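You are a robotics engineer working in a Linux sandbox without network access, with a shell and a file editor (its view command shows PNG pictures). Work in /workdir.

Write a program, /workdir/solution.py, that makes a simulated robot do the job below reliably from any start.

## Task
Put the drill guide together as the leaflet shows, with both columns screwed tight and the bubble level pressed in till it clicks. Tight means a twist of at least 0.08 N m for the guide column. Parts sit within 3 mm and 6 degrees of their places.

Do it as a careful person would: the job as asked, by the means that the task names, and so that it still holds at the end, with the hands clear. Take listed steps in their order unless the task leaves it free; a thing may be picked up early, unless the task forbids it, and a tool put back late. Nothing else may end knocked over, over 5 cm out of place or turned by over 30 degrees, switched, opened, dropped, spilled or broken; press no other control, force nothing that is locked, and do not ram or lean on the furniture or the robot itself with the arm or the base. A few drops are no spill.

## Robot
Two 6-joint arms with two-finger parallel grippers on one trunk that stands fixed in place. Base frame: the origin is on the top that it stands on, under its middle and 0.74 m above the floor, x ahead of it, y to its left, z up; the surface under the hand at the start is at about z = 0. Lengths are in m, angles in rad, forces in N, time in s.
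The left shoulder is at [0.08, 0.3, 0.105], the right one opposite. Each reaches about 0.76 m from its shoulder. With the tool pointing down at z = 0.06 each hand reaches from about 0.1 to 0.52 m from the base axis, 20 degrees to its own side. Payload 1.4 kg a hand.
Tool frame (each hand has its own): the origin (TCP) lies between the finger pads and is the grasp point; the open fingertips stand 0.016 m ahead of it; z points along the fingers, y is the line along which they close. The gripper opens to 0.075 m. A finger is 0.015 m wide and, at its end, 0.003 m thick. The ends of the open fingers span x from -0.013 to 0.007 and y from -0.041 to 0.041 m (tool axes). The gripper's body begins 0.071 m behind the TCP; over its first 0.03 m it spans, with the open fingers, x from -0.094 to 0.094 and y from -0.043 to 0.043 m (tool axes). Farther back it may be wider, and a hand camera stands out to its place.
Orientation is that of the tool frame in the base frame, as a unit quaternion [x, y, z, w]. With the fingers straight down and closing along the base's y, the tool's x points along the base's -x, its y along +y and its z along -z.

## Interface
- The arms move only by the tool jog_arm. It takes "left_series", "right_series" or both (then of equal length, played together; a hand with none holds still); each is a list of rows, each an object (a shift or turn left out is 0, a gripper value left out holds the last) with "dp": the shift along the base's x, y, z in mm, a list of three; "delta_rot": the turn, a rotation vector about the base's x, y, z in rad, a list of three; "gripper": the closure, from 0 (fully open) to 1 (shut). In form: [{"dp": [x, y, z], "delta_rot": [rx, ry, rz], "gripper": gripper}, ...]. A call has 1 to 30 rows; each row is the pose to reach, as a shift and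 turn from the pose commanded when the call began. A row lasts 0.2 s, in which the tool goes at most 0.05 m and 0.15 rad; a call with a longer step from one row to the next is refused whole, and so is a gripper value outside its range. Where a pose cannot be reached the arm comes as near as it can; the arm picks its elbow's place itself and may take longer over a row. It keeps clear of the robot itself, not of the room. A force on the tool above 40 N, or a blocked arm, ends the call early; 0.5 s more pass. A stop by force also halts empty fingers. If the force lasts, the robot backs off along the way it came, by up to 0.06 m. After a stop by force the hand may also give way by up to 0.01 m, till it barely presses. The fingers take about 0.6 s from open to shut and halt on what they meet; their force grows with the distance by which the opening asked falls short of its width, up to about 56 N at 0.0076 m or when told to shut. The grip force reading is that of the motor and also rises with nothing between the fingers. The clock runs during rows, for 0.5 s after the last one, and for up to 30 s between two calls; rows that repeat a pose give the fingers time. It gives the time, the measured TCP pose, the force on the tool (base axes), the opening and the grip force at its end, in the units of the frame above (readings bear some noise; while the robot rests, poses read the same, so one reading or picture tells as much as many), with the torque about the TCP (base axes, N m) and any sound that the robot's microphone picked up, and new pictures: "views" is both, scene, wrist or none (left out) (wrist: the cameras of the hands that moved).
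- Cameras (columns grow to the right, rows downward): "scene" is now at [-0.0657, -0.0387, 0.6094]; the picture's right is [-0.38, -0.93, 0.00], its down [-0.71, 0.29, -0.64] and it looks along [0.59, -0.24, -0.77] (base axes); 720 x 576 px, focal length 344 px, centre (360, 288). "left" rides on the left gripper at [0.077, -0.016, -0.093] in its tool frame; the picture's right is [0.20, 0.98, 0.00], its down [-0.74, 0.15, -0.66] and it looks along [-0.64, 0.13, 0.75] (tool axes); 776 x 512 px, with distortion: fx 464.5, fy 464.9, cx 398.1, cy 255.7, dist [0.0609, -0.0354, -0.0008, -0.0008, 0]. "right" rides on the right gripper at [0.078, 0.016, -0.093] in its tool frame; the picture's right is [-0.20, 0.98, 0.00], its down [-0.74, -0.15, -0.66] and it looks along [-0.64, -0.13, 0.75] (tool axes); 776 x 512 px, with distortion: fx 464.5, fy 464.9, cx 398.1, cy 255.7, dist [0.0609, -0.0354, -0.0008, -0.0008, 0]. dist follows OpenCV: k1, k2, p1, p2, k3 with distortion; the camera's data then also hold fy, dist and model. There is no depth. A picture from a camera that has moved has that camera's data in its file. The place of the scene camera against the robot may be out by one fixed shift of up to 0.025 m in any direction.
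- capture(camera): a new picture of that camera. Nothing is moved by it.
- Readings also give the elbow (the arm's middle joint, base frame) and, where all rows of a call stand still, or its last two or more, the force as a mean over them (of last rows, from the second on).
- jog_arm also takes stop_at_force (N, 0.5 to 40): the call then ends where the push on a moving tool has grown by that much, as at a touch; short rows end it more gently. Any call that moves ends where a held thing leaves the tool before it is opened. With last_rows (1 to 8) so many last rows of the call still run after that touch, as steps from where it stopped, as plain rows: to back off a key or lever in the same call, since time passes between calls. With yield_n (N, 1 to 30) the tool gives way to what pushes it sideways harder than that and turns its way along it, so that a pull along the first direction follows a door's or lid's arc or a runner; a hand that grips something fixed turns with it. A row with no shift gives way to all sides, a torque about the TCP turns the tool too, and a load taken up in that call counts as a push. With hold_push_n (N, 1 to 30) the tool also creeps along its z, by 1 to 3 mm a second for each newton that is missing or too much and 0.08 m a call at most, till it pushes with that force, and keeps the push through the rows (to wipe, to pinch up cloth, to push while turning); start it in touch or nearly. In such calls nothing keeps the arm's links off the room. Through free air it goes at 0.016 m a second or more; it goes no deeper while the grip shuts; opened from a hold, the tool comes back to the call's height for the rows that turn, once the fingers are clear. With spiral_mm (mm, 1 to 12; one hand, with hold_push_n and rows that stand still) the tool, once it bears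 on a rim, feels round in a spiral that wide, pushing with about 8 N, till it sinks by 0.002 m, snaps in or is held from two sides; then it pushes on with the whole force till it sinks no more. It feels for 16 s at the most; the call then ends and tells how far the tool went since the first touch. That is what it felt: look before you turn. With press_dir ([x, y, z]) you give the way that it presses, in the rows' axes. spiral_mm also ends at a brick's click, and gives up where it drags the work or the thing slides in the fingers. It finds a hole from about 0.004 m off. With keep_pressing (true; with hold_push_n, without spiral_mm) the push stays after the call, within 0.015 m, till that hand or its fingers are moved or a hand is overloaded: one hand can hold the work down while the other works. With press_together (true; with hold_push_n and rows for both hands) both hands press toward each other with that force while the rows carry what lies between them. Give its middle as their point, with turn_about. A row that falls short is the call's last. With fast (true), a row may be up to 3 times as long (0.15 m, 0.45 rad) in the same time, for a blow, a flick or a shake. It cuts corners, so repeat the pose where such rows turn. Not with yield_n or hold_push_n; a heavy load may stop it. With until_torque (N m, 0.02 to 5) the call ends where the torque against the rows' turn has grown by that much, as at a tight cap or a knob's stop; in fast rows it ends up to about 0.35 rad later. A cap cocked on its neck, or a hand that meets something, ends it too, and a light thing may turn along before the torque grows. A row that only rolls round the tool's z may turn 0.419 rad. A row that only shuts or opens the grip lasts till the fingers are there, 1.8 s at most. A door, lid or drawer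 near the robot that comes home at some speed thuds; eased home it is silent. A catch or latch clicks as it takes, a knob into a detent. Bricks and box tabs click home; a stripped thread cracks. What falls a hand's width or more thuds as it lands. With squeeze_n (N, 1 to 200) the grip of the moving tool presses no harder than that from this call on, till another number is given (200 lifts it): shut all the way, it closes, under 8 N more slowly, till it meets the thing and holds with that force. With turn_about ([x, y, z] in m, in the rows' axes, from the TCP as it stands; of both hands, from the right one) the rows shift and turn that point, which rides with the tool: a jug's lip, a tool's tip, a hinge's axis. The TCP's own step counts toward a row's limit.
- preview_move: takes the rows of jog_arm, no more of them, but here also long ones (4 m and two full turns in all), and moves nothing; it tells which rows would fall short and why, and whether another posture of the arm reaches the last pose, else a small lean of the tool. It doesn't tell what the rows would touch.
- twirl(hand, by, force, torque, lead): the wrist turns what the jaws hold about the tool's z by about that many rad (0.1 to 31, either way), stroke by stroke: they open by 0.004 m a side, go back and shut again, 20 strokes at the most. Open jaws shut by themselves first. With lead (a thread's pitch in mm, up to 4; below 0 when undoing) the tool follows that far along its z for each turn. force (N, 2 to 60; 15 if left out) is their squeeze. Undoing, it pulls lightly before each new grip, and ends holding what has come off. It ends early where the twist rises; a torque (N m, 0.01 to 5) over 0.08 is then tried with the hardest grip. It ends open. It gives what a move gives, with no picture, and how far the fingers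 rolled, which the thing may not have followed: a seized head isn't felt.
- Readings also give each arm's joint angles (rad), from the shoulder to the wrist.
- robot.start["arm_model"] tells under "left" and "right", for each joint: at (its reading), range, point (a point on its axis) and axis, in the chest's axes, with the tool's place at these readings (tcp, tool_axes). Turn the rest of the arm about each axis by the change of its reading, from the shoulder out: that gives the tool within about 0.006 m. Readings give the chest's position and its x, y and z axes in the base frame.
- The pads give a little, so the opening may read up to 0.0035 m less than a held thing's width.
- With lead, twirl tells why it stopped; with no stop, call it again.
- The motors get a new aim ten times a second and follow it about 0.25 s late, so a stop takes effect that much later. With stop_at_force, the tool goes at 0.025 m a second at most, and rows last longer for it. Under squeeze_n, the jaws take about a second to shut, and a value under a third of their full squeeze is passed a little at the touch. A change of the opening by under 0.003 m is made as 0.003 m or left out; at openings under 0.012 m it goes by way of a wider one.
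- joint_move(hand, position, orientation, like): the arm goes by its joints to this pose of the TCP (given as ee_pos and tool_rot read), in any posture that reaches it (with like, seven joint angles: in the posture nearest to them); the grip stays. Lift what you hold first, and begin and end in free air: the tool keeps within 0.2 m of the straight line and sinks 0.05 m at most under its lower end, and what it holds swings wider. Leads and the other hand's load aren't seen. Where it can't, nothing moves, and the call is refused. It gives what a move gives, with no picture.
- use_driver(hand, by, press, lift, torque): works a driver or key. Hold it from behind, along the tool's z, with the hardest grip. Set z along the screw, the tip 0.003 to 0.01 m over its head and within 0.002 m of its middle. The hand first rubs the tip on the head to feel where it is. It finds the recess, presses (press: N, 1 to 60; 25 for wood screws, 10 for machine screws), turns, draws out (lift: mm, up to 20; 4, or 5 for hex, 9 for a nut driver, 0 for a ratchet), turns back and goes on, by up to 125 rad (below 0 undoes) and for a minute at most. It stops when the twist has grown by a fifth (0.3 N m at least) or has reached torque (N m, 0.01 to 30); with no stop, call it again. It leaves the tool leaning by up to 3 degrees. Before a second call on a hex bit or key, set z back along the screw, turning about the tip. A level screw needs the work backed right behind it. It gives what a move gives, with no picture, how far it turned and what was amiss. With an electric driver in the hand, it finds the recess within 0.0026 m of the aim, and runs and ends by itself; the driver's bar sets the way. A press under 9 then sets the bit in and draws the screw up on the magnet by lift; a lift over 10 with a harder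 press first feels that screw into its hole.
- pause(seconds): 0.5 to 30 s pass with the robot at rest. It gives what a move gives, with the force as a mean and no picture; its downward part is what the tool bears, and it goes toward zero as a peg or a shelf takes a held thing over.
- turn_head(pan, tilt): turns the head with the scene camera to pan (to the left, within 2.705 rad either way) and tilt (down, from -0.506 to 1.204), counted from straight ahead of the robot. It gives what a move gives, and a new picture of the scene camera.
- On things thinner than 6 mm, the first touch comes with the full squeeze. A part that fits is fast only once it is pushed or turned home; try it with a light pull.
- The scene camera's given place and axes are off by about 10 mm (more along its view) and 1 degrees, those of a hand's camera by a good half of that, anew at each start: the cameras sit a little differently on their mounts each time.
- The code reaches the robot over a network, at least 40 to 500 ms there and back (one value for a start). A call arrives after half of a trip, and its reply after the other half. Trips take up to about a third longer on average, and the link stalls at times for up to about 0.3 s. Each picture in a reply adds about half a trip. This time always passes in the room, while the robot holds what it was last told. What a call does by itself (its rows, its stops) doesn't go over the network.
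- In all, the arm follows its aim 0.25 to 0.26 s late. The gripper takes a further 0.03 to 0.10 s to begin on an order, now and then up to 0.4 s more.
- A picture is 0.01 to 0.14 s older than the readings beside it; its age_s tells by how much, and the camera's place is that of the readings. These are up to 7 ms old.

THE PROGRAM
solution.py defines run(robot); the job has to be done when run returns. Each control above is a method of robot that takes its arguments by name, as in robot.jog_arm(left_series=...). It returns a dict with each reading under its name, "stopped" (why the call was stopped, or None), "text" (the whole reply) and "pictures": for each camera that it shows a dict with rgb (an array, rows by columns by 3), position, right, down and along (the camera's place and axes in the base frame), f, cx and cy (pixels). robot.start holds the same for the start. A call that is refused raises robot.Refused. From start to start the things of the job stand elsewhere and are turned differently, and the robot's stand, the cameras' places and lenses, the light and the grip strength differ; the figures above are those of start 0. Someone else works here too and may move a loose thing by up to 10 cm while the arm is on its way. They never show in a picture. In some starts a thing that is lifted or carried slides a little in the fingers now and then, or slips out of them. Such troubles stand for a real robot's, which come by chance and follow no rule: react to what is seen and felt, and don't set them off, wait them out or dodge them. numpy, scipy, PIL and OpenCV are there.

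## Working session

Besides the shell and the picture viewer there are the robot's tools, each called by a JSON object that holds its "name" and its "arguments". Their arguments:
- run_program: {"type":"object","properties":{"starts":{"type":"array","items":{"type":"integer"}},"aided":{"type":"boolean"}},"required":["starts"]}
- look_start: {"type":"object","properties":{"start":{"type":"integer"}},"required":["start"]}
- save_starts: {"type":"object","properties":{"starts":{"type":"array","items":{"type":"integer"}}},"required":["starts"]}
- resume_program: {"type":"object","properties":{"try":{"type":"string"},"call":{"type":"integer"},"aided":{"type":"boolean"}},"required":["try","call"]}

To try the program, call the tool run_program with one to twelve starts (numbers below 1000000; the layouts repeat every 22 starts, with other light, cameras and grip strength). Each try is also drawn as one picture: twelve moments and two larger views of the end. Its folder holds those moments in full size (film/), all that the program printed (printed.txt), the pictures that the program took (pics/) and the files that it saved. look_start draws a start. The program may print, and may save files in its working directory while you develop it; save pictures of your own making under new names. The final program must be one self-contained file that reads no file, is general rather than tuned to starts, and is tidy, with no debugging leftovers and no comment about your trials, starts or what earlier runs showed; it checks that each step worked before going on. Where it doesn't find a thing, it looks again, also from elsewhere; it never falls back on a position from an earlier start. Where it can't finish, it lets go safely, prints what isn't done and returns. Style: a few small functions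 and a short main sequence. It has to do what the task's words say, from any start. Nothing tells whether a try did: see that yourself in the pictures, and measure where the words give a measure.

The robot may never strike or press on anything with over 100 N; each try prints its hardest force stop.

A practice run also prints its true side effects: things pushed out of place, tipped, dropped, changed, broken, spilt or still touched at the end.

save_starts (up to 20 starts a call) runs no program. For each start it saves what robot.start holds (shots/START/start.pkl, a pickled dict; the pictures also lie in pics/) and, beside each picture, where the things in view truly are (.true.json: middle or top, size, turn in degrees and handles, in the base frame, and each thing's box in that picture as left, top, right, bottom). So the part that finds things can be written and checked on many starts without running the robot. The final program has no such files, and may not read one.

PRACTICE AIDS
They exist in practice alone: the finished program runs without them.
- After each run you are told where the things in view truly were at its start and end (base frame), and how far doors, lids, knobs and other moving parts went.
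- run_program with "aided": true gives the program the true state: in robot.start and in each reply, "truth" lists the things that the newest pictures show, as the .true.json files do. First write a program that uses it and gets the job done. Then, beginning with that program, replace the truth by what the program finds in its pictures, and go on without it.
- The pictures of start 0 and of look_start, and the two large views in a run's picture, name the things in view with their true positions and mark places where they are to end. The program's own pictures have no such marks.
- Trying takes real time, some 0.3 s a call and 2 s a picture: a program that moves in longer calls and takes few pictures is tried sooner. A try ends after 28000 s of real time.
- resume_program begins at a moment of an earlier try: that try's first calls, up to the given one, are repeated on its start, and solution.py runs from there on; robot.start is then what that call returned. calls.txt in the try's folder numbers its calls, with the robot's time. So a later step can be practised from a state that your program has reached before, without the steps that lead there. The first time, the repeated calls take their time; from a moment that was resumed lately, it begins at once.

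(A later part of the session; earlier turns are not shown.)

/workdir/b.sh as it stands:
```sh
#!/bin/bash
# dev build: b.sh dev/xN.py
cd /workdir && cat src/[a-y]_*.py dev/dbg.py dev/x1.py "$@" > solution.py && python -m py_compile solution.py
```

{"name": "run_program", "arguments": {"starts": [72,73,74,75,76,77,78,79,80,81,82,83], "aided": false}}

```text
start 72: the program ran to its end; ended at 1163 s after 640 calls; force stops 0; side effects: none; picture: runs/033_start72/film.png
truly, at the start (base frame, m): drill guide base middle [0.406, -0.114, 0.033], turned 0.0 degrees; guide bushing middle [0.191, -0.206, 0.026], turned 0.0 degrees; fence pin middle [0.243, -0.206, 0.033], turned 0.0 degrees; fence pin middle [0.289, -0.206, 0.033], turned 0.0 degrees; return spring middle [0.218, -0.142, 0.047], turned 0.0 degrees; return spring middle [0.283, -0.142, 0.047], turned 0.0 degrees; guide carriage middle [0.586, -0.156, 0.024], turned 0.0 degrees; drill spindle middle [0.606, -0.075, 0.079], turned 0.0 degrees; bubble level middle [0.546, -0.212, 0.02], turned 0.0 degrees; guide column middle [0.181, -0.079, 0.087], turned 0.0 degrees; guide column middle [0.256, -0.079, 0.087], turned 0.0 degrees; drill guide parts board middle [0.406, -0.144, 0.013], turned 0.0 degrees; drill guide leaflet middle [0.475, 0.163, 0.133], turned -5.0 degrees; bit stand middle [0.606, -0.076, 0.043], turned 0.0 degrees
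truly, at the end (base frame, m): drill guide base middle [0.406, -0.114, 0.033], turned 0.0 degrees; guide bushing middle [0.406, -0.114, 0.041], turned -10.0 degrees; fence pin middle [0.382, -0.078, 0.049], turned -10.0 degrees; fence pin middle [0.43, -0.078, 0.049], turned -10.0 degrees; return spring middle [0.358, -0.114, 0.077], turned -11.0 degrees; return spring middle [0.454, -0.115, 0.077], turned -8.0 degrees; guide carriage middle [0.406, -0.114, 0.124], turned 0.0 degrees; drill spindle middle [0.406, -0.115, 0.109], turned 51.0 degrees; bubble level middle [0.406, -0.148, 0.044], turned 8.0 degrees; guide column middle [0.358, -0.114, 0.117], turned -9.0 degrees; guide column middle [0.454, -0.114, 0.117], turned -24.0 degrees; drill guide parts board middle [0.406, -0.144, 0.013], turned 0.0 degrees; drill guide leaflet middle [0.475, 0.163, 0.133], turned -5.0 degrees; bit stand middle [0.606, -0.076, 0.043], turned 0.0 degrees

start 73: the program ran to its end; ended at 1047 s after 713 calls; force stops 0; side effects: none; picture: runs/033_start73/film.png
truly, at the start (base frame, m): drill guide base middle [0.406, -0.095, 0.033], turned 2.0 degrees; return spring middle [0.284, -0.126, 0.047], turned 2.0 degrees; guide carriage middle [0.587, -0.132, 0.024], turned 2.0 degrees; drill guide leaflet middle [0.446, 0.172, 0.133], turned 6.0 degrees; drill guide parts board middle [0.407, -0.125, 0.013], turned 2.0 degrees; bit stand middle [0.605, -0.051, 0.043], turned 2.0 degrees; pack bottom shell middle [0.466, 0.121, -0.183], turned 0.0 degrees; battery parts board middle [0.466, 0.091, -0.188], turned 0.0 degrees; contact carrier middle [0.631, 0.186, -0.176], turned 0.0 degrees
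truly, at the end (base frame, m): drill guide base middle [0.407, -0.095, 0.033], turned 2.0 degrees; guide bushing middle [0.407, -0.095, 0.041], turned 52.0 degrees; fence pin middle [0.381, -0.06, 0.049], turned -3.0 degrees; return spring middle [0.359, -0.096, 0.077], turned -8.0 degrees; return spring middle [0.454, -0.093, 0.077], turned -8.0 degrees; guide carriage middle [0.406, -0.095, 0.124], turned 2.0 degrees; drill spindle middle [0.406, -0.095, 0.109], turned 52.0 degrees; bubble level middle [0.408, -0.129, 0.044], turned -1.0 degrees; guide column middle [0.359, -0.096, 0.117], turned 2.0 degrees; guide column middle [0.455, -0.093, 0.117], turned -19.0 degrees; drill guide leaflet middle [0.446, 0.172, 0.133], turned 6.0 degrees; drill guide parts board middle [0.407, -0.125, 0.013], turned 1.0 degrees; bit stand middle [0.605, -0.052, 0.043], turned 1.0 degrees; pack bottom shell middle [0.466, 0.121, -0.183], turned 0.0 degrees; battery parts board middle [0.466, 0.091, -0.188], turned 0.0 degrees; contact carrier middle [0.631, 0.186, -0.176], turned 0.0 degrees

start 74: the program ran to its end; ended at 1024 s after 644 calls; force stops 0; side effects: none; picture: runs/033_start74/film.png
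truly, at the start (base frame, m): drill guide base middle [0.404, -0.096, 0.033], turned -4.0 degrees; return spring middle [0.28, -0.115, 0.047], turned -4.0 degrees; guide carriage middle [0.581, -0.151, 0.024], turned -4.0 degrees; drill guide leaflet middle [0.508, 0.154, 0.133], turned 10.0 degrees; drill guide parts board middle [0.402, -0.126, 0.013], turned -4.0 degrees; bit stand middle [0.607, -0.073, 0.043], turned -4.0 degrees; pack bottom shell middle [0.466, 0.121, -0.183], turned 0.0 degrees; battery parts board middle [0.466, 0.091, -0.188], turned 0.0 degrees; lithium cell middle [0.226, 0.073, -0.158], turned 0.0 degrees; contact carrier middle [0.631, 0.186, -0.176], turned 0.0 degrees; lithium cell middle [0.276, 0.019, -0.158], turned 0.0 degrees; lithium cell middle [0.176, 0.073, -0.158], turned 0.0 degrees; lithium cell middle [0.226, 0.019, -0.158], turned 0.0 degrees
truly, at the end (base frame, m): drill guide base middle [0.405, -0.096, 0.033], turned -4.0 degrees; guide bushing middle [0.405, -0.097, 0.041], turned -79.0 degrees; fence pin middle [0.383, -0.059, 0.049], turned -13.0 degrees; return spring middle [0.357, -0.093, 0.077], turned -18.0 degrees; return spring middle [0.452, -0.1, 0.077], turned -15.0 degrees; guide carriage middle [0.405, -0.097, 0.124], turned -4.0 degrees; drill spindle middle [0.405, -0.097, 0.109], turned 57.0 degrees; bubble level middle [0.402, -0.13, 0.044], turned -14.0 degrees; guide column middle [0.357, -0.093, 0.117], turned -11.0 degrees; guide column middle [0.453, -0.1, 0.117], turned -9.0 degrees; drill guide leaflet middle [0.508, 0.154, 0.133], turned 10.0 degrees; drill guide parts board middle [0.402, -0.126, 0.013], turned -4.0 degrees; bit stand middle [0.607, -0.073, 0.043], turned -4.0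 degrees; pack bottom shell middle [0.466, 0.121, -0.183], turned 0.0 degrees; battery parts board middle [0.466, 0.091, -0.188], turned 0.0 degrees; lithium cell middle [0.226, 0.073, -0.158], turned 0.0 degrees

start 75: the program ran to its end; ended at 1022 s after 680 calls; force stops 0; side effects: none; picture: runs/033_start75/film.png
truly, at the start (base frame, m): drill guide base middle [0.405, -0.109, 0.033], turned -1.0 degrees; guide bushing middle [0.188, -0.196, 0.026], turned -1.0 degrees; fence pin middle [0.24, -0.197, 0.033], turned -1.0 degrees; fence pin middle [0.286, -0.198, 0.033], turned -1.0 degrees; return spring middle [0.216, -0.133, 0.047], turned -1.0 degrees; return spring middle [0.281, -0.134, 0.047], turned -1.0 degrees; guide carriage middle [0.584, -0.155, 0.024], turned -1.0 degrees; drill spindle middle [0.605, -0.074, 0.079], turned -1.0 degrees; bubble level middle [0.543, -0.21, 0.02], turned -1.0 degrees; guide column middle [0.181, -0.069, 0.087], turned -1.0 degrees; guide column middle [0.256, -0.071, 0.087], turned -1.0 degrees; drill guide leaflet middle [0.491, 0.137, 0.133], turned 4.0 degrees; drill guide parts board middle [0.404, -0.139, 0.013], turned -1.0 degrees; bit stand middle [0.606, -0.075, 0.043], turned -1.0 degrees
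truly, at the end (base frame, m): drill guide base middle [0.405, -0.109, 0.033], turned -1.0 degrees; guide bushing middle [0.405, -0.109, 0.041], turned -72.0 degrees; fence pin middle [0.382, -0.073, 0.049], turned -12.0 degrees; fence pin middle [0.43, -0.073, 0.049], turned -11.0 degrees; return spring middle [0.357, -0.107, 0.077], turned -14.0 degrees; return spring middle [0.453, -0.109, 0.077], turned -11.0 degrees; guide carriage middle [0.405, -0.109, 0.124], turned -1.0 degrees; drill spindle middle [0.405, -0.109, 0.109], turned 48.0 degrees; bubble level middle [0.405, -0.143, 0.044], turned -28.0 degrees; guide column middle [0.357, -0.108, 0.117], turned -7.0 degrees; guide column middle [0.453, -0.11, 0.117], turned -18.0 degrees; drill guide leaflet middle [0.491, 0.137, 0.133], turned 4.0 degrees; drill guide parts board middle [0.405, -0.139, 0.013], turned -1.0 degrees; bit stand middle [0.606, -0.075, 0.043], turned -1.0 degrees

start 76: the program ran to its end; ended at 970 s after 649 calls; force stops 0; side effects: none; picture: runs/033_start76/film.png
truly, at the start (base frame, m): drill guide base middle [0.416, -0.114, 0.033], turned -3.0 degrees; guide bushing middle [0.197, -0.195, 0.026], turned -3.0 degrees; fence pin middle [0.249, -0.198, 0.033], turned -3.0 degrees; fence pin middle [0.295, -0.2, 0.033], turned -3.0 degrees; return spring middle [0.227, -0.133, 0.047], turned -3.0 degrees; return spring middle [0.292, -0.136, 0.047], turned -3.0 degrees; guide carriage middle [0.594, -0.164, 0.024], turned -3.0 degrees; drill spindle middle [0.617, -0.085, 0.079], turned -3.0 degrees; bubble level middle [0.551, -0.218, 0.02], turned -3.0 degrees; guide column middle [0.193, -0.068, 0.087], turned -3.0 degrees; guide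 column middle [0.268, -0.072, 0.087], turned -3.0 degrees; drill guide parts board middle [0.415, -0.144, 0.013], turned -3.0 degrees; drill guide leaflet middle [0.484, 0.119, 0.133], turned 1.0 degrees; bit stand middle [0.618, -0.085, 0.043], turned -3.0 degrees
truly, at the end (base frame, m): drill guide base middle [0.417, -0.114, 0.033], turned -3.0 degrees; guide bushing middle [0.417, -0.113, 0.041], turned -19.0 degrees; fence pin middle [0.394, -0.077, 0.049], turned -13.0 degrees; fence pin middle [0.442, -0.079, 0.049], turned -13.0 degrees; return spring middle [0.369, -0.112, 0.077], turned -15.0 degrees; return spring middle [0.465, -0.116, 0.077], turned -23.0 degrees; guide carriage middle [0.417, -0.114, 0.124], turned -2.0 degrees; drill spindle middle [0.416, -0.114, 0.109], turned 47.0 degrees; bubble level middle [0.415, -0.148, 0.044], turned -3.0 degrees; guide column middle [0.369, -0.112, 0.117], turned -11.0 degrees; guide column middle [0.464, -0.116, 0.117], turned -11.0 degrees; drill guide parts board middle [0.415, -0.144, 0.013], turned -3.0 degrees; drill guide leaflet middle [0.484, 0.119, 0.133], turned 1.0 degrees; bit stand middle [0.618, -0.086, 0.043], turned -3.0 degrees

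start 77: the program ran to its end; ended at 1017 s after 652 calls; force stops 0; side effects: none; picture: runs/033_start77/film.png
truly, at the start (base frame, m): drill guide base middle [0.401, -0.097, 0.033], turned 3.0 degrees; guide bushing middle [0.191, -0.2, 0.026], turned 3.0 degrees; fence pin middle [0.243, -0.197, 0.033], turned 3.0 degrees; fence pin middle [0.289, -0.195, 0.033], turned 3.0 degrees; return spring middle [0.215, -0.135, 0.047], turned 3.0 degrees; return spring middle [0.28, -0.131, 0.047], turned 3.0 degrees; guide carriage middle [0.583, -0.13, 0.024], turned 3.0 degrees; drill spindle middle [0.599, -0.048, 0.079], turned 3.0 degrees; bubble level middle [0.546, -0.188, 0.02], turned 3.0 degrees; guide column middle [0.175, -0.074, 0.087], turned 3.0 degrees; guide column middle [0.25, -0.07, 0.087], turned 3.0 degrees; drill guide leaflet middle [0.417, 0.161, 0.133], turned -5.0 degrees; drill guide parts board middle [0.403, -0.127, 0.013], turned 3.0 degrees; bit stand middle [0.599, -0.049, 0.043], turned 3.0 degrees
truly, at the end (base frame, m): drill guide base middle [0.402, -0.097, 0.033], turned 3.0 degrees; guide bushing middle [0.402, -0.097, 0.041], turned -6.0 degrees; fence pin middle [0.376, -0.063, 0.049], turned 3.0 degrees; fence pin middle [0.424, -0.06, 0.049], turned 3.0 degrees; return spring middle [0.354, -0.1, 0.077], turned -7.0 degrees; return spring middle [0.449, -0.095, 0.077], turned -7.0 degrees; guide carriage middle [0.402, -0.098, 0.124], turned 3.0 degrees; drill spindle middle [0.402, -0.097, 0.109], turned 54.0 degrees; bubble level middle [0.404, -0.131, 0.044], turned 2.0 degrees; guide column middle [0.354, -0.1, 0.117], turned 3.0 degrees; guide column middle [0.45, -0.095, 0.117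], turned -6.0 degrees; drill guide leaflet middle [0.417, 0.161, 0.133], turned -5.0 degrees; drill guide parts board middle [0.403, -0.127, 0.013], turned 3.0 degrees; bit stand middle [0.599, -0.049, 0.043], turned 3.0 degrees

start 78: the program ran to its end; ended at 1177 s after 695 calls; force stops 0; side effects: none; picture: runs/033_start78/film.png
truly, at the start (base frame, m): drill guide base middle [0.405, -0.116, 0.033], turned -1.0 degrees; guide bushing middle [0.188, -0.203, 0.026], turned -1.0 degrees; fence pin middle [0.24, -0.204, 0.033], turned -1.0 degrees; fence pin middle [0.286, -0.205, 0.033], turned -1.0 degrees; return spring middle [0.216, -0.139, 0.047], turned -1.0 degrees; return spring middle [0.281, -0.141, 0.047], turned -1.0 degrees; guide carriage middle [0.584, -0.163, 0.024], turned -1.0 degrees; drill spindle middle [0.606, -0.083, 0.079], turned -1.0 degrees; bubble level middle [0.543, -0.218, 0.02], turned -1.0 degrees; guide column middle [0.181, -0.075, 0.087], turned -1.0 degrees; guide column middle [0.256, -0.077, 0.087], turned -1.0 degrees; drill guide parts board middle [0.404, -0.146, 0.013], turned -1.0 degrees; drill guide leaflet middle [0.503, 0.13, 0.133], turned 5.0 degrees; bit stand middle [0.606, -0.083, 0.043], turned -1.0 degrees
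truly, at the end (base frame, m): drill guide base middle [0.406, -0.116, 0.033], turned -1.0 degrees; guide bushing middle [0.406, -0.116, 0.041], turned -12.0 degrees; fence pin middle [0.382, -0.079, 0.049], turned -1.0 degrees; fence pin middle [0.43, -0.081, 0.049], turned -1.0 degrees; return spring middle [0.358, -0.115, 0.077], turned -11.0 degrees; return spring middle [0.454, -0.118, 0.077], turned -14.0 degrees; guide carriage middle [0.406, -0.116, 0.124], turned -1.0 degrees; drill spindle middle [0.406, -0.116, 0.109], turned 19.0 degrees; bubble level middle [0.405, -0.15, 0.044], turned -1.0 degrees; guide column middle [0.358, -0.115, 0.117], turned 2.0 degrees; guide column middle [0.454, -0.117, 0.117], turned -8.0 degrees; drill guide parts board middle [0.405, -0.146, 0.013], turned -1.0 degrees; drill guide leaflet middle [0.503, 0.13, 0.133], turned 5.0 degrees; bit stand middle [0.606, -0.083, 0.043], turned -1.0 degrees

start 79: the program ran to its end; ended at 960 s after 667 calls; force stops 0; side effects: none; picture: runs/033_start79/film.png
truly, at the start (base frame, m): drill guide base middle [0.411, -0.103, 0.033], turned -1.0 degrees; guide bushing middle [0.195, -0.193, 0.026], turned -1.0 degrees; fence pin middle [0.247, -0.193, 0.033], turned -1.0 degrees; fence pin middle [0.293, -0.194, 0.033], turned -1.0 degrees; return spring middle [0.223, -0.129, 0.047], turned -1.0 degrees; return spring middle [0.288, -0.13, 0.047], turned -1.0 degrees; guide carriage middle [0.591, -0.147, 0.024], turned -1.0 degrees; drill spindle middle [0.611, -0.066, 0.079], turned -1.0 degrees; bubble level middle [0.55, -0.202, 0.02], turned -1.0 degrees; guide column middle [0.186, -0.066, 0.087], turned -1.0 degrees; guide column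 middle [0.261, -0.066, 0.087], turned -1.0 degrees; drill guide leaflet middle [0.472, 0.121, 0.133], turned -2.0 degrees; drill guide parts board middle [0.411, -0.133, 0.013], turned -1.0 degrees; bit stand middle [0.612, -0.067, 0.043], turned -1.0 degrees
truly, at the end (base frame, m): drill guide base middle [0.411, -0.103, 0.033], turned -1.0 degrees; guide bushing middle [0.411, -0.103, 0.041], turned -71.0 degrees; fence pin middle [0.388, -0.067, 0.049], turned -11.0 degrees; fence pin middle [0.436, -0.067, 0.049], turned -11.0 degrees; return spring middle [0.363, -0.103, 0.077], turned -10.0 degrees; return spring middle [0.46, -0.103, 0.077], turned -22.0 degrees; guide carriage middle [0.411, -0.104, 0.124], turned -1.0 degrees; drill spindle middle [0.411, -0.104, 0.109], turned 60.0 degrees; bubble level middle [0.411, -0.137, 0.044], turned -7.0 degrees; guide column middle [0.363, -0.103, 0.117], turned -7.0 degrees; guide column middle [0.459, -0.104, 0.117], turned -7.0 degrees; drill guide leaflet middle [0.472, 0.121, 0.133], turned -2.0 degrees; drill guide parts board middle [0.411, -0.133, 0.013], turned -1.0 degrees; bit stand middle [0.612, -0.067, 0.043], turned -1.0 degrees

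start 80: the program ran to its end; ended at 945 s after 675 calls; force stops 0; side effects: none; picture: runs/033_start80/film.png
truly, at the start (base frame, m): drill guide base middle [0.404, -0.11, 0.033], turned 3.0 degrees; guide bushing middle [0.195, -0.215, 0.026], turned 3.0 degrees; fence pin middle [0.247, -0.212, 0.033], turned 3.0 degrees; fence pin middle [0.292, -0.209, 0.033], turned 3.0 degrees; return spring middle [0.218, -0.149, 0.047], turned 3.0 degrees; return spring middle [0.283, -0.145, 0.047], turned 3.0 degrees; guide carriage middle [0.586, -0.142, 0.024], turned 3.0 degrees; drill spindle middle [0.602, -0.06, 0.079], turned 3.0 degrees; bubble level middle [0.549, -0.2, 0.02], turned 3.0 degrees; guide column middle [0.177, -0.088, 0.087], turned 3.0 degrees; guide column middle [0.252, -0.084, 0.087], turned 3.0 degrees; drill guide leaflet middle [0.428, 0.162, 0.133], turned 16.0 degrees; drill guide parts board middle [0.406, -0.14, 0.013], turned 3.0 degrees; bit stand middle [0.602, -0.061, 0.043], turned 3.0 degrees
truly, at the end (base frame, m): drill guide base middle [0.404, -0.111, 0.033], turned 3.0 degrees; guide bushing middle [0.404, -0.11, 0.041], turned 2.0 degrees; fence pin middle [0.378, -0.076, 0.049], turned 3.0 degrees; fence pin middle [0.426, -0.073, 0.049], turned 4.0 degrees; return spring middle [0.356, -0.113, 0.077], turned 2.0 degrees; return spring middle [0.452, -0.108, 0.077], turned -16.0 degrees; guide carriage middle [0.404, -0.111, 0.124], turned 3.0 degrees; drill spindle middle [0.404, -0.111, 0.109], turned 55.0 degrees; bubble level middle [0.406, -0.144, 0.044], turned 3.0 degrees; guide column middle [0.357, -0.113, 0.117], turned 9.0 degrees; guide column middle [0.452, -0.108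, 0.117], turned -3.0 degrees; drill guide leaflet middle [0.428, 0.162, 0.133], turned 16.0 degrees; drill guide parts board middle [0.406, -0.14, 0.013], turned 3.0 degrees; bit stand middle [0.602, -0.061, 0.043], turned 3.0 degrees

start 81: the program ran to its end; ended at 1005 s after 733 calls; force stops 0; side effects: none; picture: runs/033_start81/film.png
truly, at the start (base frame, m): drill guide base middle [0.403, -0.115, 0.033], turned 0.0 degrees; guide bushing middle [0.187, -0.206, 0.026], turned 0.0 degrees; fence pin middle [0.239, -0.206, 0.033], turned 0.0 degrees; fence pin middle [0.285, -0.206, 0.033], turned 0.0 degrees; return spring middle [0.215, -0.142, 0.047], turned 0.0 degrees; return spring middle [0.28, -0.142, 0.047], turned 0.0 degrees; guide carriage middle [0.582, -0.158, 0.024], turned 0.0 degrees; drill spindle middle [0.603, -0.077, 0.079], turned 0.0 degrees; bubble level middle [0.542, -0.213, 0.02], turned 0.0 degrees; guide column middle [0.178, -0.079, 0.087], turned 0.0 degrees; guide column middle [0.253, -0.079, 0.087], turned 0.0 degrees; drill guide leaflet middle [0.423, 0.176, 0.133], turned -3.0 degrees; drill guide parts board middle [0.403, -0.145, 0.013], turned 0.0 degrees; bit stand middle [0.603, -0.078, 0.043], turned 0.0 degrees
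truly, at the end (base frame, m): drill guide base middle [0.403, -0.115, 0.033], turned 0.0 degrees; guide bushing middle [0.403, -0.115, 0.041], turned -11.0 degrees; fence pin middle [0.379, -0.079, 0.049], turned 0.0 degrees; fence pin middle [0.427, -0.079, 0.049], turned 0.0 degrees; return spring middle [0.355, -0.116, 0.077], turned -10.0 degrees; return spring middle [0.451, -0.116, 0.077], turned -5.0 degrees; guide carriage middle [0.403, -0.115, 0.124], turned 0.0 degrees; drill spindle middle [0.403, -0.115, 0.109], turned 50.0 degrees; bubble level middle [0.403, -0.149, 0.044], turned 0.0 degrees; guide column middle [0.355, -0.115, 0.117], turned 3.0 degrees; guide column middle [0.451, -0.115, 0.117], turned -6.0 degrees; drill guide leaflet middle [0.423, 0.176, 0.133], turned -3.0 degrees; drill guide parts board middle [0.403, -0.145, 0.013], turned 0.0 degrees; bit stand middle [0.603, -0.078, 0.043], turned 0.0 degrees

start 82: the program ran to its end; ended at 946 s after 659 calls; force stops 0; side effects: none; picture: runs/033_start82/film.png
truly, at the start (base frame, m): drill guide base middle [0.403, -0.115, 0.033], turned -1.0 degrees; guide bushing middle [0.187, -0.205, 0.026], turned -1.0 degrees; fence pin middle [0.239, -0.206, 0.033], turned -1.0 degrees; fence pin middle [0.285, -0.206, 0.033], turned -1.0 degrees; return spring middle [0.215, -0.141, 0.047], turned -1.0 degrees; return spring middle [0.28, -0.142, 0.047], turned -1.0 degrees; guide carriage middle [0.583, -0.159, 0.024], turned -1.0 degrees; drill spindle middle [0.603, -0.079, 0.079], turned -1.0 degrees; bubble level middle [0.542, -0.215, 0.02], turned -1.0 degrees; guide column middle [0.179, -0.078, 0.087], turned -1.0 degrees; guide column middle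 [0.254, -0.079, 0.087], turned -1.0 degrees; drill guide leaflet middle [0.434, 0.166, 0.133], turned 4.0 degrees; drill guide parts board middle [0.403, -0.145, 0.013], turned -1.0 degrees; bit stand middle [0.604, -0.08, 0.043], turned -1.0 degrees
truly, at the end (base frame, m): drill guide base middle [0.403, -0.116, 0.033], turned -1.0 degrees; guide bushing middle [0.403, -0.115, 0.041], turned -71.0 degrees; fence pin middle [0.38, -0.079, 0.049], turned -11.0 degrees; fence pin middle [0.427, -0.08, 0.049], turned -10.0 degrees; return spring middle [0.355, -0.115, 0.077], turned 1.0 degrees; return spring middle [0.451, -0.117, 0.077], turned -13.0 degrees; guide carriage middle [0.403, -0.116, 0.124], turned -1.0 degrees; drill spindle middle [0.403, -0.116, 0.109], turned 48.0 degrees; bubble level middle [0.403, -0.15, 0.044], turned -13.0 degrees; guide column middle [0.355, -0.115, 0.117], turned -6.0 degrees; guide column middle [0.451, -0.116, 0.117], turned -6.0 degrees; drill guide leaflet middle [0.434, 0.166, 0.133], turned 4.0 degrees; drill guide parts board middle [0.403, -0.146, 0.013], turned -1.0 degrees; bit stand middle [0.604, -0.08, 0.043], turned -1.0 degrees

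start 83: the program ran to its end; ended at 1030 s after 665 calls; force stops 0; side effects: none; picture: runs/033_start83/film.png
truly, at the start (base frame, m): drill guide base middle [0.4, -0.105, 0.033], turned 0.0 degrees; guide bushing middle [0.185, -0.197, 0.026], turned 0.0 degrees; fence pin middle [0.237, -0.197, 0.033], turned 0.0 degrees; fence pin middle [0.283, -0.197, 0.033], turned 0.0 degrees; return spring middle [0.212, -0.133, 0.047], turned 0.0 degrees; return spring middle [0.277, -0.133, 0.047], turned 0.0 degrees; guide carriage middle [0.58, -0.147, 0.024], turned 0.0 degrees; drill spindle middle [0.6, -0.066, 0.079], turned 0.0 degrees; bubble level middle [0.54, -0.203, 0.02], turned 0.0 degrees; guide column middle [0.175, -0.07, 0.087], turned 0.0 degrees; guide column middle [0.25, -0.07, 0.087], turned 0.0 degrees; drill guide leaflet middle [0.479, 0.143, 0.133], turned -7.0 degrees; drill guide parts board middle [0.4, -0.135, 0.013], turned 0.0 degrees; bit stand middle [0.6, -0.067, 0.043], turned 0.0 degrees
truly, at the end (base frame, m): drill guide base middle [0.401, -0.105, 0.033], turned 0.0 degrees; guide bushing middle [0.401, -0.105, 0.041], turned -16.0 degrees; fence pin middle [0.377, -0.069, 0.049], turned 1.0 degrees; fence pin middle [0.425, -0.069, 0.049], turned -4.0 degrees; return spring middle [0.352, -0.105, 0.077], turned -11.0 degrees; return spring middle [0.449, -0.105, 0.077], turned -18.0 degrees; guide carriage middle [0.401, -0.105, 0.124], turned 0.0 degrees; drill spindle middle [0.401, -0.105, 0.109], turned 49.0 degrees; bubble level middle [0.401, -0.139, 0.044], turned 0.0 degrees; guide column middle [0.353, -0.105, 0.117], turned 0.0 degrees; guide column middle [0.449, -0.105,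 0.117], turned -22.0 degrees; drill guide leaflet middle [0.479, 0.143, 0.133], turned -7.0 degrees; drill guide parts board middle [0.401, -0.135, 0.013], turned 0.0 degrees; bit stand middle [0.601, -0.067, 0.043], turned 0.0 degrees
```

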